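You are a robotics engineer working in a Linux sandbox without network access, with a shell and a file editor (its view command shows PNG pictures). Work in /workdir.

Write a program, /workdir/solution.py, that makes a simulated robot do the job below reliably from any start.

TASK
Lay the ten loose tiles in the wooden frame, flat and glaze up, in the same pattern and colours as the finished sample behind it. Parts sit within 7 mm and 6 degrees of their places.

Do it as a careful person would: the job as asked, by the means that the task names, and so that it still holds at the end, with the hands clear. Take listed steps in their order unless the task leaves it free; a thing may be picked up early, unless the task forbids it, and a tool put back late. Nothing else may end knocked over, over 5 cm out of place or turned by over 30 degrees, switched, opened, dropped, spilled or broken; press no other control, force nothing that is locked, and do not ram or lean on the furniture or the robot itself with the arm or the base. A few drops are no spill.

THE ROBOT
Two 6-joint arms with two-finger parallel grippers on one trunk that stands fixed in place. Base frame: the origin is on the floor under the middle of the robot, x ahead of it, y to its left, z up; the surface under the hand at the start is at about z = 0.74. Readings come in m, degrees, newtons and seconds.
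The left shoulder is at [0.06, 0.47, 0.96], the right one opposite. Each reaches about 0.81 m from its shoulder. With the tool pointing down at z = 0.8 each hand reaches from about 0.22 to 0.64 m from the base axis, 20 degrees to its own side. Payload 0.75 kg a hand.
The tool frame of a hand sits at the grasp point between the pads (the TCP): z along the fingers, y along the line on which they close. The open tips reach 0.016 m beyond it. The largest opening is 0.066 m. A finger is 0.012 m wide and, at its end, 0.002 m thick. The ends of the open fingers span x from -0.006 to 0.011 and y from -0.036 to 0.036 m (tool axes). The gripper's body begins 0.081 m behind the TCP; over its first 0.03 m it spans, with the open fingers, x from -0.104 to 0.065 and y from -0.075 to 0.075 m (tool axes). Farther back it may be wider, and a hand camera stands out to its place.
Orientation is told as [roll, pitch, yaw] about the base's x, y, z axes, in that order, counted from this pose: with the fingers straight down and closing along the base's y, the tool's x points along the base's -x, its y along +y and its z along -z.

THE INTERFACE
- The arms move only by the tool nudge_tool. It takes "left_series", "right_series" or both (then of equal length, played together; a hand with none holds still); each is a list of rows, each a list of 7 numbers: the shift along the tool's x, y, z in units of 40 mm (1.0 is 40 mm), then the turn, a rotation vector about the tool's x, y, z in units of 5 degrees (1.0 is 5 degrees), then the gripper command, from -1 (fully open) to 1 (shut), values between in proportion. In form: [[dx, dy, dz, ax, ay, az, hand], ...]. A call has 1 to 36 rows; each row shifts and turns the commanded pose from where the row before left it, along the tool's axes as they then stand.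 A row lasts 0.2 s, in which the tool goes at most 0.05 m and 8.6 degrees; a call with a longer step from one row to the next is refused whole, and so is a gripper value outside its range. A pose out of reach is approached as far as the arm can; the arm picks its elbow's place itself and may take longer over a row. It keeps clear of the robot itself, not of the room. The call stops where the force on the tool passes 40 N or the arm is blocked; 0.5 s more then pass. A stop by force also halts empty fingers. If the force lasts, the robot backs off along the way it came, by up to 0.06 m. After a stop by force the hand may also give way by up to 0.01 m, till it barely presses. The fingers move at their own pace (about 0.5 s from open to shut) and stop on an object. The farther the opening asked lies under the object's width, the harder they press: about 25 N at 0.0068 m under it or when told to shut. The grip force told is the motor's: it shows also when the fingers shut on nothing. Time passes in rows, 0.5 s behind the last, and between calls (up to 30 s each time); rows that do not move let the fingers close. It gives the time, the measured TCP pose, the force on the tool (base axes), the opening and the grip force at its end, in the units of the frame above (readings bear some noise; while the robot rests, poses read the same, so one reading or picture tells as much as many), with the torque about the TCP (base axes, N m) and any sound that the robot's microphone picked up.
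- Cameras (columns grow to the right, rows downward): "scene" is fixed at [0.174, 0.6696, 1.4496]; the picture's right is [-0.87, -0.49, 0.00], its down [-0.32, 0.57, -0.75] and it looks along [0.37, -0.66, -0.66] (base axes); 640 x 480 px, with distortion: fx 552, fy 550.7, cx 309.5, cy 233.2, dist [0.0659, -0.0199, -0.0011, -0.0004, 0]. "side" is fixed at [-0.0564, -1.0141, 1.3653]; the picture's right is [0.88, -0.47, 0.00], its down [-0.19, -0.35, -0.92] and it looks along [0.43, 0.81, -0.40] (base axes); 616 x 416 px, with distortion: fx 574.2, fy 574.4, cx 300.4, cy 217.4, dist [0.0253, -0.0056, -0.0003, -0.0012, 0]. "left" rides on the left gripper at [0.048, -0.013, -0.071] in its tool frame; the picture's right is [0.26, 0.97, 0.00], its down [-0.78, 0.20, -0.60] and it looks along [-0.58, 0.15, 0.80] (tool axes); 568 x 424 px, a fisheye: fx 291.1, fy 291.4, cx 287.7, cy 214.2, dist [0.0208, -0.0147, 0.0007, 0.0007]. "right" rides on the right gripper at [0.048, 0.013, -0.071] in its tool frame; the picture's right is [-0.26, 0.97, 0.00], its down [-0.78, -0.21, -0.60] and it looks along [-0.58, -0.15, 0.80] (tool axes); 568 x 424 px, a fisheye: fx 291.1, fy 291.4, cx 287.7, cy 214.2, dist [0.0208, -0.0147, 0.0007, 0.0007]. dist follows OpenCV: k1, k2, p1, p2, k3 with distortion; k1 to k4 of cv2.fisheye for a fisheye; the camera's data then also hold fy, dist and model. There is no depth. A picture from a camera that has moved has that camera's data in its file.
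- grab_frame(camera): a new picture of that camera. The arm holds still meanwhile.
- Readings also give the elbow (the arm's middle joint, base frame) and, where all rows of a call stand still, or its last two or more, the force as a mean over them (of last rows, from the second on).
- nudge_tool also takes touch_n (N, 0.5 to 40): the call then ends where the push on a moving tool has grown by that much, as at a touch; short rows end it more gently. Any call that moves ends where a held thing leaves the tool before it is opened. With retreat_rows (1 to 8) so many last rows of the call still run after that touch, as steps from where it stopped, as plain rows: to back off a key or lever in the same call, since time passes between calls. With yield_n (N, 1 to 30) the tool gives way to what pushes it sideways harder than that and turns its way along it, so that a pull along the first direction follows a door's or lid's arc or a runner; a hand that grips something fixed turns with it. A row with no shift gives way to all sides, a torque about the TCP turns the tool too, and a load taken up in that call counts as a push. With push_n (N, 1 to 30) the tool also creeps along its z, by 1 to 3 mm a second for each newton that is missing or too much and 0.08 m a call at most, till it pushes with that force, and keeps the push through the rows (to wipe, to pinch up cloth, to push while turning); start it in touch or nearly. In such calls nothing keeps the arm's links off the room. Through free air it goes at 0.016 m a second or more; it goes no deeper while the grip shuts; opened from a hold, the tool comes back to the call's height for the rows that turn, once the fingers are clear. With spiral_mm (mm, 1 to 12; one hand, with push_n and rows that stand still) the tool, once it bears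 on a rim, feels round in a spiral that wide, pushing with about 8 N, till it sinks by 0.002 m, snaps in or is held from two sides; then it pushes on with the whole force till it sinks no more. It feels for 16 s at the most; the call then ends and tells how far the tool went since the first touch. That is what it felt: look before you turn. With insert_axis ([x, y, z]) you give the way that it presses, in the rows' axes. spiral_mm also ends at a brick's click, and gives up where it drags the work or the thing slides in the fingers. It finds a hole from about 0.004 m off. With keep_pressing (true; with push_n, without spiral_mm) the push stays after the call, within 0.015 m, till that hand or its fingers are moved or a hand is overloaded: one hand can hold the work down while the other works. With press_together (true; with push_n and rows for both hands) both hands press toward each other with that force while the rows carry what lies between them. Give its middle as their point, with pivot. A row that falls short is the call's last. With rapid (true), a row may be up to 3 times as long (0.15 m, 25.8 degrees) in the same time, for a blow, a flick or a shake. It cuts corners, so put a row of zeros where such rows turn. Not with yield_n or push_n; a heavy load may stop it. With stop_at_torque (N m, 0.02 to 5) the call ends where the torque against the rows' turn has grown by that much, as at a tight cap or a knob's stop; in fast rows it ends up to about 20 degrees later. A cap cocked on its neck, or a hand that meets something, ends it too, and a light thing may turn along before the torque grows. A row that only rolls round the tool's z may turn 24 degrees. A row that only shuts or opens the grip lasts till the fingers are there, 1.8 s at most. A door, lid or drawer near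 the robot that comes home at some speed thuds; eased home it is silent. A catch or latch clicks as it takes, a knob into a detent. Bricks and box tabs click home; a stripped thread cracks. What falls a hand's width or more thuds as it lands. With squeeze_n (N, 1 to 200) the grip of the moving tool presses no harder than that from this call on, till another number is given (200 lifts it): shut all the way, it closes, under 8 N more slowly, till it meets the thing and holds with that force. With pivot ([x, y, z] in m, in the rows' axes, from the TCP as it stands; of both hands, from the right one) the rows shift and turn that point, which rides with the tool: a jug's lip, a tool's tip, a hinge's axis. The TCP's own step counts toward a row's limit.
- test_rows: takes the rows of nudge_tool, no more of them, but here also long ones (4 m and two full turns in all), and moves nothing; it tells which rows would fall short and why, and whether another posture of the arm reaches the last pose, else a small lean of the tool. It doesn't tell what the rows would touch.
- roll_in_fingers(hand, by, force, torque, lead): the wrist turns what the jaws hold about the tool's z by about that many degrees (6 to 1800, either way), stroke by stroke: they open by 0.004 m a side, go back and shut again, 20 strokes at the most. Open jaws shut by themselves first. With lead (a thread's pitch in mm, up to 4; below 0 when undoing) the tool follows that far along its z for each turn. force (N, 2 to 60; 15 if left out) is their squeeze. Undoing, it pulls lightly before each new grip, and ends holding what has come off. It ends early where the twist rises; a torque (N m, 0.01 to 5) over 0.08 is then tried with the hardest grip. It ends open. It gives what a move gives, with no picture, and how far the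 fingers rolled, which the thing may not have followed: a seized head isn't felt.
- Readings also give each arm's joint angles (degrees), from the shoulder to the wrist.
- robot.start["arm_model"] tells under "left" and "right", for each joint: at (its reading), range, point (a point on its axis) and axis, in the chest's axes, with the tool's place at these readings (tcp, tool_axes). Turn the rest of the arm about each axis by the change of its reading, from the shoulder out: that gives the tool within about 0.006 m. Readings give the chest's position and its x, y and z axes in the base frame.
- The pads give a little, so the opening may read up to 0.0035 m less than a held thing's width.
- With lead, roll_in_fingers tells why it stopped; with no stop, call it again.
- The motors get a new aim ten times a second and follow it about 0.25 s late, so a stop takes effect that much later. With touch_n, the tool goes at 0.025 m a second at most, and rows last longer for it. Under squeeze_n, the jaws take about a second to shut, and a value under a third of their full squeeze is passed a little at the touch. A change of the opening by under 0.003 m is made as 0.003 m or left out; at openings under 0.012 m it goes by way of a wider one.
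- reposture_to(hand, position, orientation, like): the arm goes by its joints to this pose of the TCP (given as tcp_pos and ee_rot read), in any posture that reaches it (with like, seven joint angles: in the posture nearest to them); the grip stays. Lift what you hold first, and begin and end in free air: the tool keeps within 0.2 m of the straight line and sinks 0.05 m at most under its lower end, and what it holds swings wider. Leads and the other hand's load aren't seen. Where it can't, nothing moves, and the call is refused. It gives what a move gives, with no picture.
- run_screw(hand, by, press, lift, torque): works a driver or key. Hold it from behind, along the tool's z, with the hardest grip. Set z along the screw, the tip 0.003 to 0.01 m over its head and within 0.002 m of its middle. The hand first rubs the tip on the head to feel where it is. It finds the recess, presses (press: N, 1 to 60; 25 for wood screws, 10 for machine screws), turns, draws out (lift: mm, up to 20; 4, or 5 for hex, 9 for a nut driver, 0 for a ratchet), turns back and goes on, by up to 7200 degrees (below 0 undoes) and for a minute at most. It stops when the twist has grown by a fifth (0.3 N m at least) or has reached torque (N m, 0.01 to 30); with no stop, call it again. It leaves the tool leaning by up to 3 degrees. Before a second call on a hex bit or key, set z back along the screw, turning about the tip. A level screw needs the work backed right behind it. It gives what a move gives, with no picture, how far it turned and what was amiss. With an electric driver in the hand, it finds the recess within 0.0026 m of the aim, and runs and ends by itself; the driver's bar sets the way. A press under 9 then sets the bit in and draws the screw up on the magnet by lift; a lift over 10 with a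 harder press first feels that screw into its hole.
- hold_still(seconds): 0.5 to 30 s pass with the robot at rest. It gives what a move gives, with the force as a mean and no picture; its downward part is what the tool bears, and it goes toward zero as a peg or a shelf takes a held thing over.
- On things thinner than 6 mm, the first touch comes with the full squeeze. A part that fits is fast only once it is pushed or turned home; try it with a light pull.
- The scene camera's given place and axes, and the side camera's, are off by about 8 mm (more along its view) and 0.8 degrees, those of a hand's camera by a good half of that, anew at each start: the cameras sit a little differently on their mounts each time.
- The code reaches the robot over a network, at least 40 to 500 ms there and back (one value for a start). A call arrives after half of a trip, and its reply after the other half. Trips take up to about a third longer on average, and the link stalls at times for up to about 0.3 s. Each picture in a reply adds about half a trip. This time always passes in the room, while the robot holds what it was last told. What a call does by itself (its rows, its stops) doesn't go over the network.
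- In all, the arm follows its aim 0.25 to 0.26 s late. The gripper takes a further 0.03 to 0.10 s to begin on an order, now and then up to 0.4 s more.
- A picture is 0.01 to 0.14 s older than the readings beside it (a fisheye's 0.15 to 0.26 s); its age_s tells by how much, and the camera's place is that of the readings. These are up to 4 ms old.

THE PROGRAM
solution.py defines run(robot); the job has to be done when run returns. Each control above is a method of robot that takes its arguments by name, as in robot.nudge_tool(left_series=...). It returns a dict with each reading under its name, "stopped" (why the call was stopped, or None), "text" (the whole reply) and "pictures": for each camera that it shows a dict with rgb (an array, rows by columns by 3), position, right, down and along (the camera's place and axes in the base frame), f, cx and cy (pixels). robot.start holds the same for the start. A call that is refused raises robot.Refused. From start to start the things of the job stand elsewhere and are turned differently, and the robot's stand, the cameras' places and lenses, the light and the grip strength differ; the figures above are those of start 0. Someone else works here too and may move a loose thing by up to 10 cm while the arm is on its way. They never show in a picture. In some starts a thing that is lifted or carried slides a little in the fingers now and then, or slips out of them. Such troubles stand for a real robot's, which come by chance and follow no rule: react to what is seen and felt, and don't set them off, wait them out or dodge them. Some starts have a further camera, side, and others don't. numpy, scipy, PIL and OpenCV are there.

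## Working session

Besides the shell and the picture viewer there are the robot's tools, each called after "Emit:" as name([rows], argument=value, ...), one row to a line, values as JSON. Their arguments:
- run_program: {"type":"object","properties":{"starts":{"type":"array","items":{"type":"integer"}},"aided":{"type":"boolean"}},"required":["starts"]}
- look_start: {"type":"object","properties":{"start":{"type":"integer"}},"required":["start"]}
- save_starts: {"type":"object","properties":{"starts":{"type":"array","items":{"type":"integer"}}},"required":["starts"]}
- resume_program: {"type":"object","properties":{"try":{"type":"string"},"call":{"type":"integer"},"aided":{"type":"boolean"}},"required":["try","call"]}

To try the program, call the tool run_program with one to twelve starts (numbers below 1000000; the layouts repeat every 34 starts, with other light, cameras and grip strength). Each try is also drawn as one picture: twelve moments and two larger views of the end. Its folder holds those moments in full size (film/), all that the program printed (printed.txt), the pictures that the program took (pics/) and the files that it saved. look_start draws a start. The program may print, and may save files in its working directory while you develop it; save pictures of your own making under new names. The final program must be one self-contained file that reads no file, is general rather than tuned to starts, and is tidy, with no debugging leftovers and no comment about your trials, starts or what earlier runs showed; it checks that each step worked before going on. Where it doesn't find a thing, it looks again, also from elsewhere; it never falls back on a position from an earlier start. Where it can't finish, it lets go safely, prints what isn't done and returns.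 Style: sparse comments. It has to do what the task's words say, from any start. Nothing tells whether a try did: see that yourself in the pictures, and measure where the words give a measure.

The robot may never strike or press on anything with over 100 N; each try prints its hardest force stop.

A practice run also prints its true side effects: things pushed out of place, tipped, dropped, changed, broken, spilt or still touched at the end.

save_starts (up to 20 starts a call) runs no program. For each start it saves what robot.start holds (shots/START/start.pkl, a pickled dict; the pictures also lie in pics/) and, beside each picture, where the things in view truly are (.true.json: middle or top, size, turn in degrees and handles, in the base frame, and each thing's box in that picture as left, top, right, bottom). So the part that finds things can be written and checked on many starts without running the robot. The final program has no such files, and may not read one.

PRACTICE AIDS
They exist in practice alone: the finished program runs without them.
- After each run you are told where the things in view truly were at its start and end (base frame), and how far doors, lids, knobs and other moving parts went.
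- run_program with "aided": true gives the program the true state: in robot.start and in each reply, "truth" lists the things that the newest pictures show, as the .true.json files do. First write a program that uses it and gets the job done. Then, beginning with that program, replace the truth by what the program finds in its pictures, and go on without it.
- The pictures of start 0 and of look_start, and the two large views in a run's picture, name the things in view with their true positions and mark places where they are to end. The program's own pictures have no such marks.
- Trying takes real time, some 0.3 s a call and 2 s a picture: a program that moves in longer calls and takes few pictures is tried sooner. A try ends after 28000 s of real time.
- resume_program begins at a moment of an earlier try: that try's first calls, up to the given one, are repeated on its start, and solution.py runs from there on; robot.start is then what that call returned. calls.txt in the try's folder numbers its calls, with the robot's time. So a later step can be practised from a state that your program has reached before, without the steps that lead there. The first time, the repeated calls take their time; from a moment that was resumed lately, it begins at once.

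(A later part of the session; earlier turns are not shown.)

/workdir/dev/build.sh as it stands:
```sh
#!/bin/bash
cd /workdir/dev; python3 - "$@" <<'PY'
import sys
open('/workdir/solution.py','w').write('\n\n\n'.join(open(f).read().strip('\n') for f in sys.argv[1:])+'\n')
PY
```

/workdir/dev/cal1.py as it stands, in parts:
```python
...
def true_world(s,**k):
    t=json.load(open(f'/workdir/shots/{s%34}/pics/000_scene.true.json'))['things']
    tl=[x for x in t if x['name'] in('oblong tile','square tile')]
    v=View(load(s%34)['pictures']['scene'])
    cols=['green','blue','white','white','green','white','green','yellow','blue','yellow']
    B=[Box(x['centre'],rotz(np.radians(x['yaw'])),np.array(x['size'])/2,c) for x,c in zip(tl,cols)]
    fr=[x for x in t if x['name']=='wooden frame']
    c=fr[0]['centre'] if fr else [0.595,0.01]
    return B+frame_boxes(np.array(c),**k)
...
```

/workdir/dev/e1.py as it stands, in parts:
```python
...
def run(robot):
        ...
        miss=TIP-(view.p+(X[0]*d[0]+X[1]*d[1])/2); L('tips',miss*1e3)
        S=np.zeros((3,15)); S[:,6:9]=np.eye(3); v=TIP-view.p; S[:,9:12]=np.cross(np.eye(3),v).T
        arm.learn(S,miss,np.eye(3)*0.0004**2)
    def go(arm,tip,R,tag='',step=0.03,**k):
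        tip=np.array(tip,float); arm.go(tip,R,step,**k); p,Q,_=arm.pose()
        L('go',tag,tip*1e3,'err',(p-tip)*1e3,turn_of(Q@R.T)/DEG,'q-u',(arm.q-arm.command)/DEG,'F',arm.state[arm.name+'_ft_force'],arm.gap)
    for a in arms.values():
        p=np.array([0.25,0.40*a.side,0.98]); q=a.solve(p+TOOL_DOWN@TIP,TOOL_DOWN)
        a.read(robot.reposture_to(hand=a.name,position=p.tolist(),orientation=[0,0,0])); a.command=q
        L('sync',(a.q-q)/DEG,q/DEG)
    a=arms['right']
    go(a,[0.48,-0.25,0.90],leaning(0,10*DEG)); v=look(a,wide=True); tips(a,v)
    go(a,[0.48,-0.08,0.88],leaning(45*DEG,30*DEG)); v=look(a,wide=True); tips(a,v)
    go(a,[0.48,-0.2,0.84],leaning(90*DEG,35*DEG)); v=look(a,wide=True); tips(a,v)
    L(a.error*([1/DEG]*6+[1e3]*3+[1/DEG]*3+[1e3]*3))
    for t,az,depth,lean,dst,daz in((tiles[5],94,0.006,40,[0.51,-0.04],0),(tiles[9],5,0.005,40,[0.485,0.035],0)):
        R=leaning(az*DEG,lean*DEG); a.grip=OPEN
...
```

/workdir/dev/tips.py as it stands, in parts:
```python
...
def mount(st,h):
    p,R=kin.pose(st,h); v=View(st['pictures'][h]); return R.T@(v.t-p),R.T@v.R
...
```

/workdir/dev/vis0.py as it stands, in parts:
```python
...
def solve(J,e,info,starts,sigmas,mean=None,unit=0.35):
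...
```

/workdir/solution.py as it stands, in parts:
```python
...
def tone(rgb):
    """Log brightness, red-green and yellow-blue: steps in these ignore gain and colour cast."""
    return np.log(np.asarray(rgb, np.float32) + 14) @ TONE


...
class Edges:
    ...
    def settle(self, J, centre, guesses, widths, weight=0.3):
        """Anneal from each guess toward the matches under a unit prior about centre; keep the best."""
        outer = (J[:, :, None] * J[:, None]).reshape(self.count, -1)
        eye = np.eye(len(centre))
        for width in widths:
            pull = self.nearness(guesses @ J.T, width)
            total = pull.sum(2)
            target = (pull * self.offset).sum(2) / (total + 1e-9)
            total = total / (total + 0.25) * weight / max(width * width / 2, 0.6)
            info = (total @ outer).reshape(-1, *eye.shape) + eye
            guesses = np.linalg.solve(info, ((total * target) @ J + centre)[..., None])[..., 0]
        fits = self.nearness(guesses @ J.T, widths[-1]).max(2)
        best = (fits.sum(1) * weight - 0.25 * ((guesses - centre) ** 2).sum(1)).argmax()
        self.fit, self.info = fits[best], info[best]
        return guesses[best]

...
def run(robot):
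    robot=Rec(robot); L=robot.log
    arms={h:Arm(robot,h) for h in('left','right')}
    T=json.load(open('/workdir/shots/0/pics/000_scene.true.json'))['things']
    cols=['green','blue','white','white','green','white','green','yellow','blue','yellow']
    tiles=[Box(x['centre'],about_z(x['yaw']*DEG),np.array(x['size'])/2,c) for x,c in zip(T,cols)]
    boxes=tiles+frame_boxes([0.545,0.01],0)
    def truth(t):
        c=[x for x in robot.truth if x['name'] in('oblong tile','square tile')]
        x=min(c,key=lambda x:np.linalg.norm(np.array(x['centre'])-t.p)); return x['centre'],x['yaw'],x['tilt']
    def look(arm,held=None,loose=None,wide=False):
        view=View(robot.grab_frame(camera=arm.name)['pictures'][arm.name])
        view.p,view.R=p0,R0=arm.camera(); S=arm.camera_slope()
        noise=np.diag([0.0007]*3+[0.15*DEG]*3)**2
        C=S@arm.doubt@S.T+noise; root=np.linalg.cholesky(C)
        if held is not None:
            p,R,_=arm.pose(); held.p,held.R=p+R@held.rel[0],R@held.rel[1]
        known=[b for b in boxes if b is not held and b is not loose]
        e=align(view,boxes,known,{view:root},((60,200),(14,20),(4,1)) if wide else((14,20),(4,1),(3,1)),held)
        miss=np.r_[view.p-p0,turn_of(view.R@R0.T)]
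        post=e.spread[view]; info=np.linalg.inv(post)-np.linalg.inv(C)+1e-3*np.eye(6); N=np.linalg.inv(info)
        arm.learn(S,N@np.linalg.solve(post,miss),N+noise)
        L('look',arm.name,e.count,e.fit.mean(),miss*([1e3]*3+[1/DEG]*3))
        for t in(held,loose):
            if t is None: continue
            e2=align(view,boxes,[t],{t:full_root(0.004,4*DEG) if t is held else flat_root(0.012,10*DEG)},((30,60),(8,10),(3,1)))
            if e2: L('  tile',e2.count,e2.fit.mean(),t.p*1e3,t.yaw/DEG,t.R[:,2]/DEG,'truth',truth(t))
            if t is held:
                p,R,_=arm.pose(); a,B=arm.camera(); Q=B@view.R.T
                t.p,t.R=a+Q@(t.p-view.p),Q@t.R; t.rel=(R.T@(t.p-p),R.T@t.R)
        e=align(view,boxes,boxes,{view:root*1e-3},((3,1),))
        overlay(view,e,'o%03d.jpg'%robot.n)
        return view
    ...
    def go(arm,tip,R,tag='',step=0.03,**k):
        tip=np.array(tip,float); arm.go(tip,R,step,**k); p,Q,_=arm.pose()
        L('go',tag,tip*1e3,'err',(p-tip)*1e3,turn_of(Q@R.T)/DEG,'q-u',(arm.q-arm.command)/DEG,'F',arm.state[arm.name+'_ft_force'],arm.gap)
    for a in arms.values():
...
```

View /workdir/view/a.png

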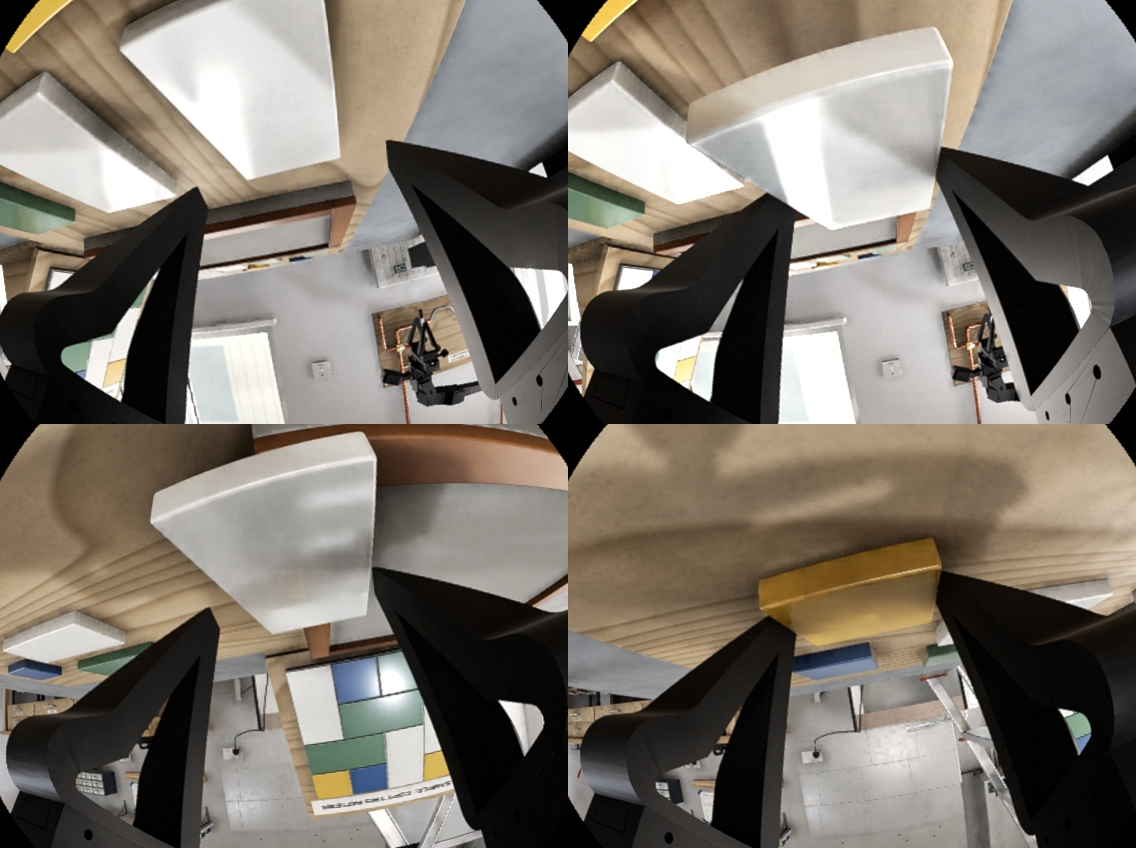

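```bash
cd /workdir/dev; mkdir -p old; cp p1_base.py p2_vision.py p3_arm.py old/
cat > p1_base.py <<'E'
import itertools

import cv2
import numpy as np
from scipy.spatial.transform import Rotation

DEG = np.pi / 180
UP = np.array([0.0, 0.0, 1.0])
CORNERS = np.array(list(itertools.product((-1, 1), repeat=3)))

# The kit, in metres.
BOARD_Z, FLOOR_Z, RAIL_Z = 0.752, 0.764, 0.771
FRAME_OUT, FRAME_IN = 0.122, 0.1043
CELLS, PITCH, WIDTH, THICK = 4, 0.052, 0.050, 0.010
COLOURS = ("white", "yellow", "green", "blue")
PAINT = {  # top face, side face
    "wood": [(190, 163, 122), (130, 105, 75)],
    "rail": [(135, 78, 45), (80, 45, 25)],
    "floor": [(145, 143, 138), (100, 98, 95)],
    "white": [(232, 232, 229), (150, 147, 142)],
    "yellow": [(215, 172, 55), (170, 128, 42)],
    "green": [(88, 135, 98), (52, 80, 57)],
    "blue": [(48, 80, 140), (33, 46, 82)],
}

# The hand, in its tool frame. TIP lies between the fingers' lowest corners when the tool leans.
TIP = np.array([0.0098, 0.0, 0.0157])
TOOL_DOWN = np.diag([-1.0, 1.0, -1.0])
OPEN = 0.066


def turn(v):
    return cv2.Rodrigues(np.asarray(v, float))[0]


def turn_of(R):
    return Rotation.from_matrix(R).as_rotvec()


def about_z(a):
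    return turn([0, 0, a])


def heading(a):
    return np.array([np.cos(a), np.sin(a), 0.0])


def bearing(v):
    return np.arctan2(v[1], v[0])


def wrap(a, period=2 * np.pi):
    return (a + period / 2) % period - period / 2


def leaning(azimuth, lean):
    """Tool axes with the fingers leaning out toward azimuth and closing on a level line."""
    return about_z(azimuth) @ turn([0, -lean, 0]) @ TOOL_DOWN


def flat_root(shift, spin):
    """Root of the pose covariance of a thing that lies flat."""
    return np.eye(6)[:, [0, 1, 5]] * [shift, shift, spin]


def full_root(shift, spin):
    return np.diag([shift] * 3 + [spin] * 3)


class Body:
    """A rigid thing made of boxes, each (middle, half sizes, paint) in the thing's own axes."""

    def __init__(self, p, yaw, parts):
        self.p, self.R, self.parts = np.array(p, float), about_z(yaw), parts
        self.root, self.fit, self.shown = flat_root(0.003, 2 * DEG), 0.0, 0

    @property
    def yaw(self):
        return bearing(self.R[:, 0])

    @property
    def tilt(self):
        return np.arccos(min(self.R[2, 2], 1))


class Tile(Body):
    def __init__(self, p, yaw, colour, cells):
        self.colour, self.cells = colour, cells
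        self.half = np.array([WIDTH + (cells - 1) * PITCH, WIDTH, THICK]) / 2
        super().__init__(p, yaw, [(np.zeros(3), self.half, colour)])

    def corners(self):
        return self.p + (CORNERS * self.half) @ self.R.T


class Frame(Body):
    def __init__(self, p, yaw):
        backer, rail, band = (FLOOR_Z - BOARD_Z) / 2, (RAIL_Z - FLOOR_Z) / 2, (FRAME_OUT - FRAME_IN) / 2
        parts = [(-UP * backer, np.array([FRAME_OUT, FRAME_OUT, backer]), "floor")]
        for k in range(4):
            half = [FRAME_OUT, band, rail] if k % 2 else [band, FRAME_OUT, rail]
            parts.append((heading(k * np.pi / 2) * (FRAME_IN + band) + UP * rail, np.array(half), "rail"))
        super().__init__([*p[:2], FLOOR_Z], yaw, parts)
E
cat > p2_vision.py <<'E'
TONE = np.array([[0.2, 0.2, 0.2], [0.8, -0.8, 0.0], [0.4, 0.4, -0.8]], np.float32).T


def tone(rgb):
    """Log brightness, red-green and yellow-blue: steps in these ignore gain and colour cast."""
    return np.log(np.asarray(rgb, np.float32) + 14) @ TONE


def sample(image, px, fill=0):
    px = px.astype(np.float32)
    return cv2.remap(image, px[..., 0], px[..., 1], cv2.INTER_LINEAR, borderValue=fill)


class View:
    def __init__(self, pic):
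        self.rgb = np.asarray(pic["rgb"], np.float32)
        self.size = np.array(self.rgb.shape[1::-1])
        self.f = np.array([pic["f"], pic.get("fy", pic["f"])], float)
        self.c = np.array([pic["cx"], pic["cy"]], float)
        self.k = np.r_[np.asarray(pic.get("dist", []), float), np.zeros(5)][:5]
        self.fisheye = pic.get("model") == "fisheye"
        self.p = np.array(pic["position"], float)
        self.R = Rotation.from_matrix(np.array([pic["right"], pic["down"], pic["along"]]).T).as_matrix()
        soft = cv2.GaussianBlur(self.rgb, (0, 0), 1)
        top = soft.max(2)
        level = np.percentile(top, 75)
        robot = ((top < 0.3 * level) & (top - soft.min(2) < 0.09 * level)).astype(np.uint8)
        robot = cv2.morphologyEx(robot, cv2.MORPH_OPEN, np.ones((7, 7), np.uint8))
        self.hidden = cv2.dilate(robot, np.ones((5, 5), np.uint8)).astype(np.float32)

    def pixels(self, points):
        x, y, z = np.moveaxis((points - self.p) @ self.R, -1, 0)
        k = self.k
        if self.fisheye:
            r = np.hypot(x, y) + 1e-12
            a = np.arctan2(r, z)
            s = np.minimum(a * a, 2.2)
            g = a * (1 + s * (k[0] + s * (k[1] + s * (k[2] + s * k[3])))) / r
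            return np.stack([x * g, y * g], -1) * self.f + self.c
        z = np.maximum(z, 1e-3)
        x, y = x / z, y / z
        s = np.minimum(x * x + y * y, 1.5)
        g = 1 + s * (k[0] + s * (k[1] + s * k[4]))
        return np.stack([x * g + 2 * k[2] * x * y + k[3] * (s + 2 * x * x),
                         y * g + 2 * k[3] * x * y + k[2] * (s + 2 * y * y)], -1) * self.f + self.c

    def rays(self, px):
        K = np.array([[self.f[0], 0, self.c[0]], [0, self.f[1], self.c[1]], [0, 0, 1]])
        px = np.asarray(px, float).reshape(-1, 1, 2)
        flat = cv2.fisheye.undistortPoints(px, K, self.k[:4]) if self.fisheye else cv2.undistortPoints(px, K, self.k)
        d = np.c_[flat.reshape(-1, 2), np.ones(len(px))]
        return d / np.linalg.norm(d, axis=1)[:, None] @ self.R.T

    def shows(self, points):
        px = self.pixels(points)
        inside = (px > 3).all(1) & (px < self.size - 4).all(1)
        return inside & (sample(self.hidden, px[None], 1)[0] == 0)


def cast(origin, rays, bodies):
    """Distance, body index, paint and glazing of the face that each ray hits first."""
    reach, who = np.full(len(rays), np.inf), np.full(len(rays), -1)
    paints, glazed = np.tile(np.array(PAINT["wood"][0], float), (len(rays), 1)), np.zeros(len(rays), bool)
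    for i, body in enumerate(bodies):
        d = body.R.T @ rays.T
        d[np.abs(d) < 1e-9] = 1e-9
        for middle, half, paint in body.parts:
            centre, spread = (middle - (origin - body.p) @ body.R)[:, None] / d, half[:, None] / np.abs(d)
            near = centre - spread
            t = near.max(0)
            hit = (t < (centre + spread).min(0)) & (t > 0) & (t < reach)
            top = near[2, hit] == t[hit]
            reach[hit], who[hit], glazed[hit] = t[hit], i, top & (paint in COLOURS)
            paints[hit] = np.where(top[:, None], *PAINT[paint])
    return reach, who, paints, glazed


def outline(body, view, pitch):
    """Points and directions along the edges of a body that face the camera, evenly spaced in the picture."""
    eye = (view.p - body.p) @ body.R
    middles, axes, lengths = [], [], []
    for middle, half, _ in body.parts:
        for axis, signs in itertools.product(range(3), CORNERS[:4, 1:]):
            out = np.insert(signs, axis, 0)
            if ((eye - middle - out * half) * out > 0).any():
                middles.append(middle + out * half)
                axes.append(axis)
                lengths.append(half[axis] - 0.002)
    if not middles:
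        return np.zeros((0, 3)), np.zeros((0, 3))
    middles, ways = body.p + np.array(middles) @ body.R.T, body.R.T[axes]
    u = np.linspace(-1, 1, 17) * np.array(lengths)[:, None]
    px = view.pixels(middles[:, None] + u[..., None] * ways[:, None])
    runs = np.cumsum(np.minimum(np.linalg.norm(np.diff(px, axis=1, prepend=px[:, :1]), axis=2), 100), axis=1)
    counts = (runs[:, -1] / pitch + 0.6).astype(int)
    u = np.concatenate([np.interp((np.arange(n) + 0.5) / max(n, 1) * run[-1], run, v) for n, run, v in zip(counts, runs, u)])
    ways = np.repeat(ways, counts, axis=0)
    return np.repeat(middles, counts, axis=0) + u[:, None] * ways, ways


class Edges:
    """Visible model edges of the chosen bodies, each point with its best matches across the edge."""

    def __init__(self, view, bodies, chosen, reach):
        self.count = 0
        parts = [outline(body, view, (7 if view.fisheye else 3.5) * (1.5 if reach > 30 else 1)) for body in chosen]
        owner = np.repeat([bodies.index(body) for body in chosen], [len(part[0]) for part in parts])
        if len(owner) < 4:
            return
        points, ways = np.concatenate(parts, axis=1)
        keep = view.shows(points)
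        if keep.sum() < 4:
            return
        points, ways, owner = points[keep], ways[keep], owner[keep]
        px, distance = view.pixels(points), np.linalg.norm(points - view.p, axis=1)
        along = view.pixels(points + ways * 1e-4) - px
        along /= np.linalg.norm(along, axis=1)[:, None] + 1e-12
        normal = along[:, ::-1] * [1, -1]
        rays = np.vstack([view.rays(px - normal * 1.2), view.rays(px + normal * 1.2), (points - view.p) / distance[:, None]])
        depth, who, paints, glazed = (a.reshape(3, len(px), -1) for a in cast(view.p, rays, bodies))
        glared = np.where(glazed, 0.25 * paints + 0.75 * 235, paints)
        steps = np.array([tone(p[1]) - tone(p[0]) for p in (paints, glared)])
        keep = (depth[2, :, 0] > distance - 0.0015) & (who[:2, :, 0] == owner).any(0) & (np.linalg.norm(steps[0], axis=1) > 0.1)
        if keep.sum() < 4:
            return
        self.points, self.owner, self.px, self.normal = (a[keep] for a in (points, owner, px, normal))
        self.count = len(self.points)
        self.match(view, along[keep], steps[:, keep], reach)
        self.slope = np.stack([((view.pixels(self.points + d * 1e-5) - self.px) * self.normal).sum(1) * 1e5
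                               for d in np.eye(3)], 1)

    def match(self, view, along, steps, reach):
        u = np.arange(-reach - 3, reach + 3.1, 0.5)
        line = self.px[:, None] + u[None, :, None] * self.normal[:, None]
        profile = sum(sample(view.rgb, line + a * along[:, None]) for a in (-1.5, 0, 1.5)) / 3
        tones = tone(profile)
        sharp = np.linalg.norm(profile[:, 7:-5] - profile[:, 5:-7] + profile[:, 8:-4] - profile[:, 4:-8], axis=2)
        seen = (tones[:, 8:-4] + tones[:, 10:-2] - tones[:, 4:-8] - tones[:, 2:-10]) / 2
        strength = np.linalg.norm(seen, axis=2) + 1e-6
        score = 0.4 * np.clip(strength / 0.1 - 0.2, 0, 1)
        for step, trust in zip(steps, (1, 0.7)):
            size = np.linalg.norm(step, axis=1)[:, None] + 1e-6
            agree = (seen * step[:, None]).sum(2) / (strength * size)
            score = np.maximum(score, trust * np.clip((agree - 0.35) / 0.5, 0, 1)
                               * np.clip(strength / (0.5 * np.maximum(size, 0.2)) - 0.15, 0, 1))
        peak = np.zeros_like(sharp, bool)
        peak[:, 1:-1] = (sharp[:, 1:-1] >= sharp[:, :-2]) & (sharp[:, 1:-1] > sharp[:, 2:])
        score = score * peak * np.clip(sharp / 25, 0, 1) * (sample(view.hidden, line, 1)[:, 6:-6] == 0)
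        rows = np.arange(self.count)[:, None]
        best = np.argsort(-score, axis=1)[:, :4]
        i = np.clip(best, 1, sharp.shape[1] - 2)
        a, b, c = sharp[rows, i - 1], sharp[rows, i], sharp[rows, i + 1]
        self.offset = u[6:-6][i] + 0.5 * np.clip(0.5 * (a - c) / np.minimum(a - 2 * b + c, -1e-6), -1, 1)
        self.score = score[rows, best]

    def settle(self, J, centre, guesses, widths, weight=0.3):
        """Anneal from each guess toward the matches under a unit prior about centre; keep the best."""
        for width in widths:
            pull = self.nearness(guesses @ J.T, width)
            total = pull.sum(2)
            target = (pull * self.offset).sum(2) / (total + 1e-9)
            total = total / (total + 0.25) * weight / max(width * width / 2, 0.6)
            info = (J.T * total[:, None]) @ J + np.eye(len(centre))
            guesses = np.linalg.solve(info, ((total * target) @ J + centre)[..., None])[..., 0]
        fits = self.nearness(guesses @ J.T, widths[-1]).max(2)
        best = (fits.sum(1) * weight - 0.25 * ((guesses - centre) ** 2).sum(1)).argmax()
        self.fit, self.info = fits[best], info[best]
        return guesses[best]

    def nearness(self, shifts, width):
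        return self.score * np.exp(-0.5 * np.minimum(((self.offset - shifts[:, :, None]) / width) ** 2, 60))


def align(view, bodies, chosen, free, levels, riding=None):
    """Shift and turn the view and the bodies named in free onto the picture's edges.

    free maps each to a 6 x k root of its pose covariance; levels are (reach in px, guesses);
    riding is a body that moves with the camera. Returns the last edges, or None if none show.
    """
    rng = np.random.default_rng(0)
    ends = np.cumsum([0] + [root.shape[1] for root in free.values()])
    spans = {thing: slice(a, b) for thing, a, b in zip(free, ends, ends[1:])}
    moved, edges = np.zeros(ends[-1]), None
    for reach, tries in levels:
        found = Edges(view, bodies, chosen, reach)
        if not found.count:
            break
        edges, columns = found, []
        for thing, root in free.items():
            twist = np.c_[edges.slope, np.cross(edges.points - thing.p, edges.slope)] @ root
            if thing is view:
                columns.append(-twist * (edges.owner != (bodies.index(riding) if riding else -1))[:, None])
            else:
                columns.append(twist * (edges.owner == bodies.index(thing))[:, None])
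        J = np.hstack(columns)
        guesses = rng.normal(size=(tries, len(moved)))
        guesses[0] = 0
        guesses *= min(1.3, 0.45 * reach / (np.sqrt(((guesses @ J.T) ** 2).mean()) + 1e-9))
        step = edges.settle(J, -moved, guesses, np.geomspace(max(reach / 4, 1.3), max(reach / 25, 1.1), 9))
        moved += step
        for thing, root in free.items():
            twist = root @ step[spans[thing]]
            Q, pivot = turn(twist[3:]), thing.p
            for part in [thing] + ([riding] if thing is view and riding else []):
                part.p, part.R = pivot + Q @ (part.p - pivot) + twist[:3], Q @ part.R
    if edges:
        spread = np.linalg.inv(edges.info)
        edges.moved = {thing: moved[span] for thing, span in spans.items()}
        edges.narrow = {thing: np.linalg.cholesky(spread[span, span]) for thing, span in spans.items()}
    return edges
E
cat > p3_arm.py <<'E'
class Unreachable(Exception):
    pass


class Friction:
    """Per joint, the reading minus the command: a usual part, a part of this posture, and one by direction."""

    DRIFT = np.array([0.05, 0.2, 0.2, 0.1, 0.1, 0.1]) * DEG
    NOISE = np.array([0.03, 0.05, 0.08, 0.45, 0.45, 0.45]) * DEG

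    def __init__(self):
        self.parts = np.array([[0, 0.45, 0, 0, 0, 0], np.zeros(6), [-0.1, -0.75, -0.25, -0.1, -0.1, -0.1]]).T * DEG
        doubt = np.array([[0.05, 0.3, 0.2, 0.1, 0.1, 0.1], self.DRIFT / DEG, [0.05, 0.3, 0.15, 0.1, 0.1, 0.1]]).T * DEG
        self.doubt = doubt[:, :, None] ** 2 * np.eye(3)

    def lag(self, way, load):
        return (self.terms(way, load) * self.parts).sum(1)

    @staticmethod
    def terms(way, load):
        scale = np.array([1, load, 1, 1, 1, 1])
        return np.c_[scale, np.ones(6), way * scale]

    def travel(self, angle):
        keep = np.exp(-(angle + 0.3 * DEG) / (15 * DEG))
        self.parts[:, 1] *= keep
        self.doubt = self.doubt * np.outer([1, keep, 1], [1, keep, 1])
        self.doubt[:, 1, 1] += (1 - keep ** 2) * self.DRIFT ** 2

    def learn(self, way, load, lag, moved):
        h = self.terms(way, load)
        pull = (self.doubt @ h[..., None])[..., 0]
        gain = pull / ((pull * h).sum(1) + self.NOISE ** 2)[:, None] * moved[:, None]
        self.parts += gain * np.clip(lag - self.lag(way, load), -DEG, DEG)[:, None]
        self.doubt -= gain[:, :, None] * pull[:, None]


class Arm:
    """One arm: its joint model, what the pictures have shown about that model's errors, and its moves."""

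    # Joint offsets, camera mount shift and turn, shift of the arm's base.
    DOUBT = np.r_[np.array([1.5, 1, 1, 4, 2, 4]) * DEG, [0.005] * 3, [0.5 * DEG] * 3, 0.008, 0.008, 0.004]
    PLAY = np.r_[np.array([0.06, 0.06, 0.06, 0.15, 0.15, 0.15]) * DEG, np.zeros(9)]
    STRAIGHT = 14 * DEG

    def __init__(self, robot, name):
        self.robot, self.name = robot, name
        model = robot.start["arm_model"][name]
        self.joints = [i for i, (low, high) in enumerate(model["range"]) if high > low]
        axes, chest = np.array(robot.start["chest axes"]).T, np.array(robot.start["chest position"])
        self.zero = np.array(model["at"])[self.joints] * DEG
        self.limits = np.array(model["range"])[self.joints] * DEG
        self.pivots = np.array(model["point"])[self.joints] @ axes.T + chest
        self.axes = np.array(model["axis"])[self.joints] @ axes.T
        self.axes /= np.linalg.norm(self.axes, axis=1)[:, None]
        self.home = (axes @ model["tcp"] + chest, Rotation.from_matrix(axes @ np.array(model["tool_axes"]).T).as_matrix())
        self.shoulder = self.pivots[1]
        self.side = np.sign(self.shoulder[1])
        self.hand = np.linalg.norm(self.home[0] - self.pivots[4])
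        self.error, self.doubt = np.zeros(15), np.diag(self.DOUBT ** 2)
        self.friction, self.grip, self.way = Friction(), OPEN, np.ones(6)
        self.read(robot.start)
        self.command, self.aim = self.q, self.forward(self.q)[:2]
        view = View(robot.start["pictures"][name])
        self.mount = (self.aim[1].T @ (view.p - self.aim[0]), self.aim[1].T @ view.R)

    def forward(self, q):
        R, t, axes, pivots = np.eye(3), np.zeros(3), [], []
        for axis, pivot, angle in zip(self.axes, self.pivots, q - self.zero):
            axes.append(R @ axis)
            pivots.append(R @ pivot + t)
            Q = turn(axis * angle)
            t, R = t + R @ (pivot - Q @ pivot), R @ Q
        return R @ self.home[0] + t, R @ self.home[1], np.array(axes), np.array(pivots)

    def pose(self, q=None, error=None):
        """True place of TIP, true tool axes, and their Jacobian."""
        error = self.error if error is None else error
        p, R, axes, pivots = self.forward((self.q if q is None else q) + error[:6])
        p = p + R @ TIP
        return p + error[12:], R, np.vstack([np.cross(axes, p - pivots).T, axes.T])

    @property
    def tip(self):
        return self.pose()[0]

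    def camera(self, error=None):
        error = self.error if error is None else error
        p, R, _ = self.pose(error=error)
        return p + R @ (self.mount[0] + error[6:9] - TIP), R @ turn(error[9:12]) @ self.mount[1]

    def camera_slope(self):
        p, R = self.camera()
        moved = [self.camera(self.error + 1e-5 * d) for d in np.eye(15)]
        return np.array([np.r_[a - p, turn_of(B @ R.T)] for a, B in moved]).T * 1e5

    def refine(self, q, p, R, stiffness):
        """Joint readings near q for which the TCP reads as this pose."""
        scale = np.array([6.0] * 3 + [1.0] * 3)
        here, Q, axes, pivots = self.forward(q)
        J = np.vstack([np.cross(axes, here - pivots).T, axes.T]) * scale[:, None]
        return q + np.linalg.solve(J.T @ J + stiffness * np.eye(6), J.T @ (np.r_[p - here, turn_of(R @ Q.T)] * scale))

    def read(self, state):
        self.state, self.gap = state, state[self.name + "_finger_gap"]
        R = Rotation.from_euler("xyz", state[self.name + "_ee_rot"], degrees=True).as_matrix() @ TOOL_DOWN
        self.q = self.refine(np.array(state[self.name + "_joint angles"])[self.joints] * DEG, state[self.name + "_tcp_pos"], R, 1)

    def stretch(self, tip, R):
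        """Distance from shoulder to wrist that this pose needs."""
        return np.linalg.norm(tip - self.error[12:] - R @ (TIP + UP * self.hand) - self.shoulder)

    def approach(self, tip, R, q, free):
        """Set the free joints for the tip's place first and the tool's turn second."""
        q, weight = q.copy(), np.array([1.0] * 3 + [0.02 if len(free) > 3 else 0] * 3)
        for _ in range(40):
            p, Q, J = self.pose(q)
            miss = np.r_[tip - p, turn_of(R @ Q.T)] * weight
            for joints in (free, [j for j in free if j != 2]):
                A, step = J[:, joints] * weight[:, None], np.zeros(6)
                step[joints] = np.linalg.solve(A.T @ A + 1e-8 * np.eye(len(joints)), A.T @ miss)
                if q[2] > self.STRAIGHT or step[2] > 0:
                    break
            q += step * min(1, 0.4 / (np.abs(step).max() + 1e-12))
            q[2] = max(q[2], self.STRAIGHT)
            if np.abs(step).max() < 1e-4:
                break
        return q

    def postures(self, tip, R):
        """The joint readings, for either bend of the wrist, that truly give this pose."""
        wrist = tip - R @ (TIP + UP * self.hand) - self.shoulder - self.error[12:]
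        q = np.array([-self.side * bearing(wrist), 35 * DEG, 80 * DEG, 0, 0, 0]) - self.error[:6]
        for _ in range(12):
            _, _, axes, pivots = self.forward(q + self.error[:6])
            J = np.cross(axes[:3], pivots[4] - pivots[:3]).T
            step = np.linalg.solve(J.T @ J + 1e-7 * np.eye(3), J.T @ (wrist + self.shoulder - pivots[4]))
            q[:3] += step * min(1, 0.5 / (np.abs(step).max() + 1e-12))
            q[2] = max(q[2], self.STRAIGHT)
        _, Q, axes, _ = self.forward(q + self.error[:6])
        side = np.cross(axes[3], axes[4])
        basis = np.array([axes[3], axes[4], side]).T
        M = basis.T @ R @ Q.T @ basis
        found = []
        for sign in (1, -1):
            bend = [np.arctan2(sign * M[1, 0], -sign * M[2, 0]), sign * np.arccos(np.clip(M[0, 0], -1, 1)),
                    np.arctan2(sign * M[0, 1], sign * M[0, 2])]
            goal = wrap(self.approach(tip, R, q + np.r_[0, 0, 0, bend], list(range(6))))
            p, Q1, _ = self.pose(goal)
            within = np.abs(goal - self.limits.mean(1)) < np.ptp(self.limits, axis=1) / 2 - 5 * DEG
            if within.all() and np.linalg.norm(p - tip) < 0.001 and np.linalg.norm(turn_of(Q1 @ R.T)) < 2 * DEG:
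                found.append(goal)
        return found

    def route(self, points, R, step=0.025):
        """Joint targets that take the tip along straight lines while the tool turns evenly to R."""
        p, R0, _ = self.pose()
        points = np.array([p, *points])
        lengths = np.r_[0, np.cumsum(np.linalg.norm(np.diff(points, axis=0), axis=1) + 1e-9)]
        swing = turn_of(R @ R0.T)
        best = None
        for goal in self.postures(points[-1], R):
            n = int(max(lengths[-1] / step, np.abs(goal - self.q).max() / (8 * DEG))) + 1
            path, q, worst = [], self.q.copy(), 0
            for s in np.arange(1, n) / n:
                tip, Q = np.array([np.interp(s * lengths[-1], lengths, c) for c in points.T]), turn(swing * s) @ R0
                q = q.copy()
                q[3] = self.q[3] + (goal[3] - self.q[3]) * s
                q = self.approach(tip, Q, q, [0, 1, 2, 4, 5])
                worst = max(worst, np.linalg.norm(turn_of(self.pose(q)[1] @ Q.T)))
                path.append(q)
            if np.abs(q - goal).max() > 40 * DEG:
                path = [self.approach(np.array([np.interp(s * lengths[-1], lengths, c) for c in points.T]), R,
                                      self.q + (goal - self.q) * s, [0, 1, 2]) for s in np.arange(1, n) / n]
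                worst += 60 * DEG
            cost = worst + 0.03 * np.abs(goal - self.q).max() + 0.3 * max(abs(goal[3]) - 100 * DEG, 0)
            if best is None or cost < best[0]:
                best = cost, path + [goal]
        if best is None:
            raise Unreachable
        return best[1]

    def send(self, commands, **options):
        """Play joint commands as rows of tool steps, splitting any that are too long."""
        squeeze = float(np.clip(1 - 2 * self.grip / OPEN, -1, 1))
        rows = []
        for command in commands:
            (p, R), (p1, R1) = self.aim, self.forward(command)[:2]
            spin = turn_of(R.T @ R1)
            n = int(max(np.linalg.norm(p1 - p) / 0.045, np.linalg.norm(spin) / (8 * DEG))) + 1
            for _ in range(n):
                rows.append([*map(float, np.r_[R.T @ (p1 - p) / 0.04, spin / (5 * DEG)] / n), squeeze])
                R = R @ turn(spin / n)
            self.command, self.aim = command, (p1, R1)
        while rows:
            self.read(self.robot.nudge_tool(**{self.name + "_series": rows[:36]}, **options))
            rows = rows[36:]
            if self.state["stopped"]:
                self.command, self.aim = self.q, self.forward(self.q)[:2]
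                return False
        return True

    def load(self, q):
        return np.linalg.norm((self.forward(q)[3][4] - self.shoulder)[:2]) / 0.55

    def follow(self, path, free=True, **options):
        """Run through joint targets, leading each joint by its friction, and learn that friction in free air."""
        travel = np.abs(path[-1] - self.q).max()
        self.friction.travel(np.abs(path[-1] - self.q)[:3].max())
        self.doubt = self.doubt + np.diag(self.PLAY ** 2) * min(1, 0.1 + travel / (20 * DEG))
        commands, before, lag, moved = [], self.q, self.q - self.command, np.zeros(6, bool)
        for q in path:
            moves = np.abs(q - before) > 0.03 * DEG
            self.way, moved = np.where(moves, np.sign(q - before), self.way), moved | moves
            lag = np.where(moves, self.friction.lag(self.way, self.load(q)), lag)
            commands.append(q - lag)
            before = np.where(moves, q, before)
        start = self.q
        done = self.send(commands + commands[-1:], **options)
        if done and free:
            self.friction.learn(self.way, self.load(self.q), self.q - self.command, moved)
        self.trace = (start, path[-1], self.command, self.q, self.way.copy(), moved, free, self.load(self.q))
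        return done

    def go(self, tip, R, step=0.025, **options):
        return self.follow(self.route([tip], R, step), **options)

    def shift(self, tip, step=0.006, **options):
        """Move the tip a short way with the wrist at rest, as its joints stick and slip."""
        p, R, _ = self.pose()
        n = int(np.linalg.norm(tip - p) / step) + 1
        return self.follow([self.approach(p + (tip - p) * k / n, R, self.q, [0, 1, 2]) for k in range(1, n + 1)], **options)

    def fingers(self, opening, **options):
        self.grip = opening
        return self.send([self.command], **options)
E
cat > chk2.py <<'E'
import pickle,time
exec(open('p1_base.py').read()); exec(open('p2_vision.py').read()); exec(open('p3_arm.py').read())
class Rb: start=pickle.load(open('/workdir/shots/0/start.pkl','rb'))
for name in('right','left'):
  a=Arm(Rb,name); sg=np.array([1,-a.side,1])
  a.error=np.array([2.11, 0.17, -0.31, -5.15, 0.16, -4.74, 3.47, -2.76, 2.08, -0.07, -0.04, -0.08, 2.97, 0.23, 0.2])/([1/DEG]*6+[1e3]*3+[1/DEG]*3+[1e3]*3)
  for p0,az0,p1,az1 in(([0.46,-0.227,0.8],94,[0.51,-0.04,0.8],0),([0.5,-0.34,0.8],0,[0.51,-0.04,0.8],90),([0.5,-0.34,0.8],90,[0.6,-0.06,0.8],0),([0.5,-0.34,0.8],0,[0.6,-0.06,0.8],0)):
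    t=time.time()
    ps=a.postures(np.array(p0)*sg,leaning(-a.side*az0*DEG,45*DEG)); print(np.round(np.array(ps)/DEG))
    a.q=min(ps,key=lambda q:abs(q[3]))
    path=a.route([np.array(p1)*sg],leaning(-a.side*az1*DEG,45*DEG))
    R0=a.pose()[1]
    print(len(path),np.round(path[-1]/DEG),[round(np.arccos(min(1,(a.pose(q)[1]@R0.T)[2,2]))/DEG) for q in path],round(time.time()-t,2))
E
python3 chk2.py
```

```text
[[  11.   33.  104.   65.   53. -118.]
 [  11.   33.  104. -115.  -53.   62.]]
13 [ 53.  49.  71. 130. -45. -85.] [0, 1, 1, 2, 2, 2, 2, 2, 1, 1, 0, 0, 0] 0.04
[[  22.   21.  128. -119.   20.  148.]
 [  22.   21.  128.   61.  -20.  -32.]]
13 [ 30.  50.  70.  59.  47. -87.] [2, 3, 4, 5, 6, 7, 7, 7, 6, 5, 4, 2, 0] 0.03
[[  -4.   35.   99.   59.   61. -121.]
 [  -4.   35.   99. -121.  -62.   59.]]
14 [  44.   58.   53.  139.  -45. -102.] [0, 1, 1, 1, 1, 1, 1, 1, 1, 1, 1, 1, 1, 0] 0.04
[[  22.   21.  128. -119.   20.  148.]
 [  22.   21.  128.   61.  -20.  -32.]]
12 [  44.   58.   53.  139.  -45. -102.] [1, 1, 2, 2, 2, 2, 3, 3, 2, 2, 1, 0] 0.03
[[  11.   33.  104.   65.   53. -118.]
 [  11.   33.  104. -115.  -53.   62.]]
13 [ 53.  49.  71. 130. -45. -85.] [0, 1, 1, 2, 2, 2, 2, 2, 1, 1, 0, 0, 0] 0.04
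[[  22.   21.  128. -119.   20.  148.]
 [  22.   21.  128.   61.  -20.  -32.]]
13 [ 30.  50.  69.  59.  47. -86.] [2, 3, 4, 5, 6, 7, 7, 7, 6, 5, 4, 2, 0] 0.03
[[  -4.   35.   99.   59.   61. -121.]
 [  -4.   35.   99. -121.  -62.   59.]]
14 [  44.   58.   53.  139.  -45. -102.] [0, 1, 1, 1, 1, 1, 1, 1, 1, 1, 1, 1, 1, 0] 0.04
[[  22.   21.  128. -119.   20.  148.]
 [  22.   21.  128.   61.  -20.  -32.]]
12 [  44.   58.   53.  139.  -45. -102.] [1, 1, 2, 2, 2, 2, 3, 3, 2, 2, 1, 0] 0.03
```

```bash
cd /workdir/dev; cat > dbg.py <<'E'
import numpy as np, cv2, pickle
class Rec:
    """logs calls"""
    def __init__(s,robot): s._r=robot; s.start=robot.start; s.Refused=robot.Refused; s.truth=robot.start.get('truth'); s.f=open('log.txt','w'); s.n=0; s.clock=0
    def __getattr__(s,k):
        if k.startswith('__'): raise AttributeError(k)
        fn=getattr(s._r,k)
        def call(**a):
            r=fn(**a); s.n+=1
            if r.get('truth'): s.truth=r['truth']
            if r.get('clock'): s.clock=r['clock']
            if r.get('stopped'): s.log('STOP',r['stopped'])
            for l in r.get('text','').split('\n'):
                if 'sound' in l.lower() or 'heard' in l.lower(): s.log('SOUND',l)
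            return r
        return call
    def __getstate__(s): return {}
    def log(s,*a):
        print('[%d %.0fs]'%(s.n,s.clock),*[np.round(x.astype(float),1 if np.abs(x).max()>30 else 2).tolist() if isinstance(x,np.ndarray) else (round(float(x),2) if isinstance(x,(float,np.floating)) else x) for x in a],file=s.f,flush=True)
def overlay(view,e,name,k=1):
    im=cv2.resize(view.rgb.astype(np.uint8),None,fx=k,fy=k,interpolation=cv2.INTER_CUBIC)
    if e is not None and e.count:
        for p,f in zip(e.px,e.fit):
            cv2.circle(im,tuple(int(round(v*8)) for v in((p+.5)*k-.5)),10,(0,255,0) if f>0.3 else(255,0,0),-1,cv2.LINE_AA,3)
    if name: cv2.imwrite(name,im[:,:,::-1],[cv2.IMWRITE_JPEG_QUALITY,85])
    return im
E
cat > e2.py <<'E'
import sys; sys.path.insert(0,'/workdir/dev')
from dbg import Rec, overlay
import json,pickle
def run(robot):
    robot=Rec(robot); L=robot.log
    arms={h:Arm(robot,h) for h in('left','right')}
    T=json.load(open('/workdir/shots/0/pics/000_scene.true.json'))['things']
    cols=['green','blue','white','white','green','white','green','yellow','blue','yellow']
    tiles=[Tile(x['centre'],x['yaw']*DEG,c,1+(x['size'][0]>0.07)) for x,c in zip(T,cols)]
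    frame=Frame([0.545,0.01],0); frame.root=flat_root(0.0005,0.2*DEG)
    bodies=tiles+[frame]; traces=[]
    def truth(t):
        c=[x for x in robot.truth if x['name'] in(('oblong tile','square tile') if t is not frame else('wooden frame',))]
        if not c: return None
        x=min(c,key=lambda x:np.linalg.norm(np.array(x['centre'])-t.p)); return x['centre'],x['yaw'],x['tilt']
    def look(arm,held=None,loose=(),wide=False):
        view=View(robot.grab_frame(camera=arm.name)['pictures'][arm.name])
        R=view.R@arm.mount[1].T; q0=arm.q; arm.q=arm.refine(arm.q,view.p-R@arm.mount[0],R,0.01)
        if np.abs(q0-arm.q).max()>0.12*DEG: L('  crept',(arm.q-q0)/DEG)
        p0,R0=arm.camera()
        def aim():
            view.p,view.R=arm.camera(); root=np.linalg.cholesky(arm.doubt)
            if held: p,R,_=arm.pose(); held.p,held.R=p+R@held.rel[0],R@held.rel[1]
            return root,np.c_[arm.camera_slope()@root,full_root(0.0003,0.08*DEG)]
        if wide:
            root,vr=aim(); e=align(view,bodies,bodies,{view:vr},((60,200),(14,20),(4,1))); arm.error=arm.error+root@e.moved[view][:15]
        root,vr=aim()
        for t in loose:
            align(view,bodies,[t],{t:flat_root(0.01,8*DEG)},((40,60),(10,10),(4,1))); t.root=flat_root(0.003,2*DEG)
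        if held:
            axes=held.R if abs(held.R[:,1]@arm.pose()[1][:,1])>0.7 else held.R@about_z(np.pi/2)
            held.root=np.kron(np.eye(2),axes)*[0.004,0.001,0.003,1.5*DEG,4*DEG,1.5*DEG]
            align(view,bodies,[held],{held:held.root},((30,60),(8,10)))
        e=align(view,bodies,bodies,{view:vr,**{b:b.root for b in bodies}},((8,1),(4,1),(3,1)),held)
        arm.error=arm.error+root@e.moved[view][:15]; N=root@e.narrow[view][:15]; arm.doubt=N@N.T
        L('look',e.count,e.fit.mean(),np.r_[view.p-p0,turn_of(view.R@R0.T)]*([1e3]*3+[1/DEG]*3))
        for i,b in enumerate(bodies):
            m=e.owner==i; b.shown=m.sum(); b.fit=e.fit[m].mean() if m.any() else 0
            if b is held or b in loose or b is frame: L('   ',getattr(b,'colour','frame'),b.shown,b.fit,b.p*1e3,b.yaw/DEG,b.tilt/DEG,'truth',truth(b))
        if held:
            p,R,_=arm.pose(); a,B=arm.camera(); Q=B@view.R.T
            held.p,held.R=a+Q@(held.p-view.p),Q@held.R; held.rel=(R.T@(held.p-p),R.T@held.R); L('    rel',held.rel[0]*1e3,turn_of(held.rel[1])/DEG)
        overlay(view,e,'o%03d.jpg'%robot.n)
        return view
    def tips(arm,view):
        view.p,view.R=arm.mount[0]+arm.error[6:9],turn(arm.error[9:12])@arm.mount[1]
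        out=[]
        for sg in(-1,1):
            g=view.pixels(TIP+[0,sg*arm.gap/2,0]); x0,y0=int(g[0])-45,int(g[1])-45
            im=cv2.resize(view.rgb[y0:y0+90,x0:x0+90].max(2),None,fx=4,fy=4,interpolation=cv2.INTER_CUBIC)
            m=cv2.morphologyEx((im<np.percentile(im,8)+32).astype(np.uint8),cv2.MORPH_OPEN,np.ones((5,5),np.uint8))
            n,lab,stt,_=cv2.connectedComponentsWithStats(m); yy,xx=np.nonzero(lab==1+stt[1:,4].argmax()); i=np.argmax(-sg*0.6*xx-yy)
            out.append([(xx[i]+.5)/4-.5+x0,(yy[i]+.5)/4-.5+y0])
        d=view.rays(out); X=np.linalg.lstsq(np.c_[-d[0],d[1]],[0,arm.gap,0],rcond=None)[0]
        miss=TIP-(view.p+(X[0]*d[0]+X[1]*d[1])/2); L('tips',miss*1e3)
        S=np.zeros((3,15)); S[:,6:9]=np.eye(3); v=TIP-view.p; S[:,9:12]=np.cross(np.eye(3),v).T
        gain=arm.doubt@S.T@np.linalg.inv(S@arm.doubt@S.T+np.eye(3)*0.0005**2); arm.error=arm.error+gain@miss; arm.doubt=arm.doubt-gain@S@arm.doubt
    def rep(arm,tip,tag,R=None):
        p,Q,_=arm.pose(); traces.append((tag,)+arm.trace); pickle.dump(traces,open('traces.pkl','wb'))
        L(tag,tip*1e3,'err',(p-tip)*1e3,turn_of(Q@R.T)/DEG if R is not None else '','q-u',(arm.q-arm.command)/DEG,'F',arm.state[arm.name+'_ft_force'])
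    def go(arm,tip,R,tag='go',step=0.025,**k):
        tip=np.array(tip,float); arm.go(tip,R,step,**k); rep(arm,tip,tag,R)
    def shift(arm,tip,tag='shift',**k):
        tip=np.array(tip,float); arm.shift(tip,**k); rep(arm,tip,tag)
    a=arms['left']; go(a,[0.25,0.45,0.98],TOOL_DOWN,step=0.04)
    a=arms['right']
    go(a,[0.48,-0.25,0.90],leaning(0,10*DEG),step=0.04); v=look(a,wide=True); tips(a,v)
    go(a,[0.48,-0.08,0.88],leaning(20*DEG,30*DEG)); v=look(a,wide=True); tips(a,v)
    go(a,[0.48,-0.2,0.84],leaning(90*DEG,35*DEG)); v=look(a,wide=True); tips(a,v)
    for p,az in(([0.52,-0.04,0.80],0),([0.57,-0.08,0.80],90)):
        p=np.array(p); go(a,p+UP*0.015,leaning(az*DEG,45*DEG)); L(a.q/DEG)
        for k in range(2): shift(a,p)
        shift(a,p+[0.002,0,0]); shift(a,p+[0.002,0.002,0]); shift(a,p+[-0.002,0,0]); shift(a,p+[-0.002,0,-0.005]); look(a)
    def drag(t,R,press,d,gap=0,spin=0):
        a.grip=gap; c=t.p+UP*0.005
        a.follow(a.route([a.tip*[1,1,0]+UP*0.80,c*[1,1,0]+UP*0.80,c+UP*0.015],R)); rep(a,c+UP*0.015,'over',R); shift(a,c+UP*0.005)
        shift(a,c-UP*press,'press',free=False)
        q0=a.approach(c-UP*press,R,a.q,[0,1,2]); R0=a.pose()[1]
        goal=c-UP*press+d; n=int(np.linalg.norm(d)/0.004)+1
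        a.follow([a.approach(c-UP*press+np.array(d)*k/n,about_z(spin*k/n)@R0,q0,list(range(6)) if spin else[0,1,2]) for k in range(1,n+1)],free=False); rep(a,goal,'drag')
        end=a.tip; shift(a,end+UP*0.012,'lift'); go(a,end+UP*0.035,R,'up'); t.p=t.p+(end-c)*[.8,.8,0]; t.R=about_z(spin*.7)@t.R; look(a,loose=[t])
    t=tiles[5]; R=leaning(40*DEG,25*DEG)
    drag(t,R,0.003,[-0.02,0,0]); drag(t,R,0.007,[0.02,0,0]); drag(t,R,0.007,[0,0.02,0]); drag(t,R,0.005,[0,-0.02,0],0.036,15*DEG)
    az=t.yaw+np.pi; R=leaning(az,45*DEG); a.grip=OPEN; c=t.p-heading(az)*0.032
    a.follow(a.route([a.tip*[1,1,0]+UP*0.80,c+UP*0.03,c+UP*0.015],R)); rep(a,c+UP*0.015,'hover',R); look(a,loose=[t]); c=t.p-heading(az)*0.032
    shift(a,c+UP*0.004); shift(a,c); a.fingers(0); p,Q,_=a.pose(); L('shut',a.gap,p*1e3); t.rel=(Q.T@(t.p-p),Q.T@t.R); look(a,held=t)
    go(a,c+UP*0.045,R,'lift',0.012); look(a,held=t)
    R=leaning(0,45*DEG); c=np.array([0.515,-0.02,0.80]); go(a,c,R,'carry'); look(a,held=t); L(a.q/DEG)
    go(a,c-UP*0.015,R,'lower',0.008); shift(a,c-UP*0.027); look(a,held=t)
    a.fingers(0.057); go(a,c+UP*0.01,R,'up',0.012); t.p[2]=0.769; t.R=about_z(t.yaw); look(a,loose=[t])
    R=leaning(20*DEG,42*DEG)
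    drag(t,R,0.005,[0.025,0,0]); drag(t,R,0.005,[0,-0.03,0]); drag(t,R,0.005,[0.035,0,0],0.03); look(a,loose=[frame])
    a.grip=0; R=leaning(10*DEG,42*DEG); c=t.p+[0,0.035,0]
    go(a,c+UP*0.02,R,'over'); shift(a,c+UP*0.008); shift(a,c)
    for d in(0.02,0.035,0.04): shift(a,c-[0,d,0],'push',free=False,step=0.004)
    go(a,a.tip+[0,0.004,0.035],R,'up'); t.p[1]-=0.018; look(a,loose=[t,frame])
    robot.grab_frame(camera='scene')
E
./build.sh p1_base.py p2_vision.py p3_arm.py e2.py; python3 -c "import ast;ast.parse(open('/workdir/solution.py').read())"
```

```text
(no output)
```

Emit:
run_program(starts=[0], aided=true)

```text
start 0: the program crashed; ended at 122 s after 89 calls; force stops 0; side effects: none; picture: runs/007_start0/film.png
truly, at the start (base frame, m): oblong tile middle [0.465, 0.245, 0.757], turned -87.0 degrees; square tile middle [0.5, 0.36, 0.757], turned -85.0 degrees; oblong tile middle [0.55, -0.225, 0.757], turned -92.0 degrees; oblong tile middle [0.635, 0.245, 0.757], turned -93.0 degrees; oblong tile middle [0.635, -0.225, 0.757], turned -88.0 degrees; oblong tile middle [0.465, -0.225, 0.757], turned -86.0 degrees; oblong tile middle [0.563, 0.227, 0.757], turned -85.0 degrees; square tile middle [0.61, 0.362, 0.757], turned 53.0 degrees; square tile middle [0.595, -0.34, 0.757], turned -87.0 degrees; square tile middle [0.495, -0.317, 0.757], turned 95.0 degrees; wooden frame middle [0.545, 0.01, 0.761], turned -90.0 degrees; tile kit board middle [0.555, 0.01, 0.746], turned -90.0 degrees
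truly, at the end (base frame, m): oblong tile middle [0.465, 0.245, 0.757], turned -87.0 degrees; square tile middle [0.5, 0.36, 0.757], turned -85.0 degrees; oblong tile middle [0.55, -0.225, 0.757], turned -92.0 degrees; oblong tile middle [0.635, 0.245, 0.757], turned -93.0 degrees; oblong tile middle [0.635, -0.225, 0.757], turned -88.0 degrees; oblong tile middle [0.596, -0.012, 0.769], turned -180.0 degrees; oblong tile middle [0.563, 0.227, 0.757], turned -85.0 degrees; square tile middle [0.61, 0.362, 0.757], turned 53.0 degrees; square tile middle [0.595, -0.34, 0.757], turned -87.0 degrees; square tile middle [0.495, -0.317, 0.757], turned 95.0 degrees; wooden frame middle [0.545, 0.01, 0.761], turned -90.0 degrees; tile kit board middle [0.555, 0.01, 0.746], turned -90.0 degrees; finished sample middle [0.825, 0.01, 0.868], turned -90.0 degrees
Traceback (most recent call last):
  File "solution.py", line 649, in run
    go(a,c+UP*0.02,R,'over'); shift(a,c+UP*0.008); shift(a,c)
    ~~^^^^^^^^^^^^^^^^^^^^^^
  File "solution.py", line 617, in go
    tip=np.array(tip,float); arm.go(tip,R,step,**k); rep(arm,tip,tag,R)
                             ~~~~~~^^^^^^^^^^^^^^^^
  File "solution.py", line 543, in go
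    return self.follow(self.route([tip], R, step), **options)
                       ~~~~~~~~~~^^^^^^^^^^^^^^^^
  File "solution.py", line 497, in route
    raise Unreachable
<run_path>.Unreachable
```

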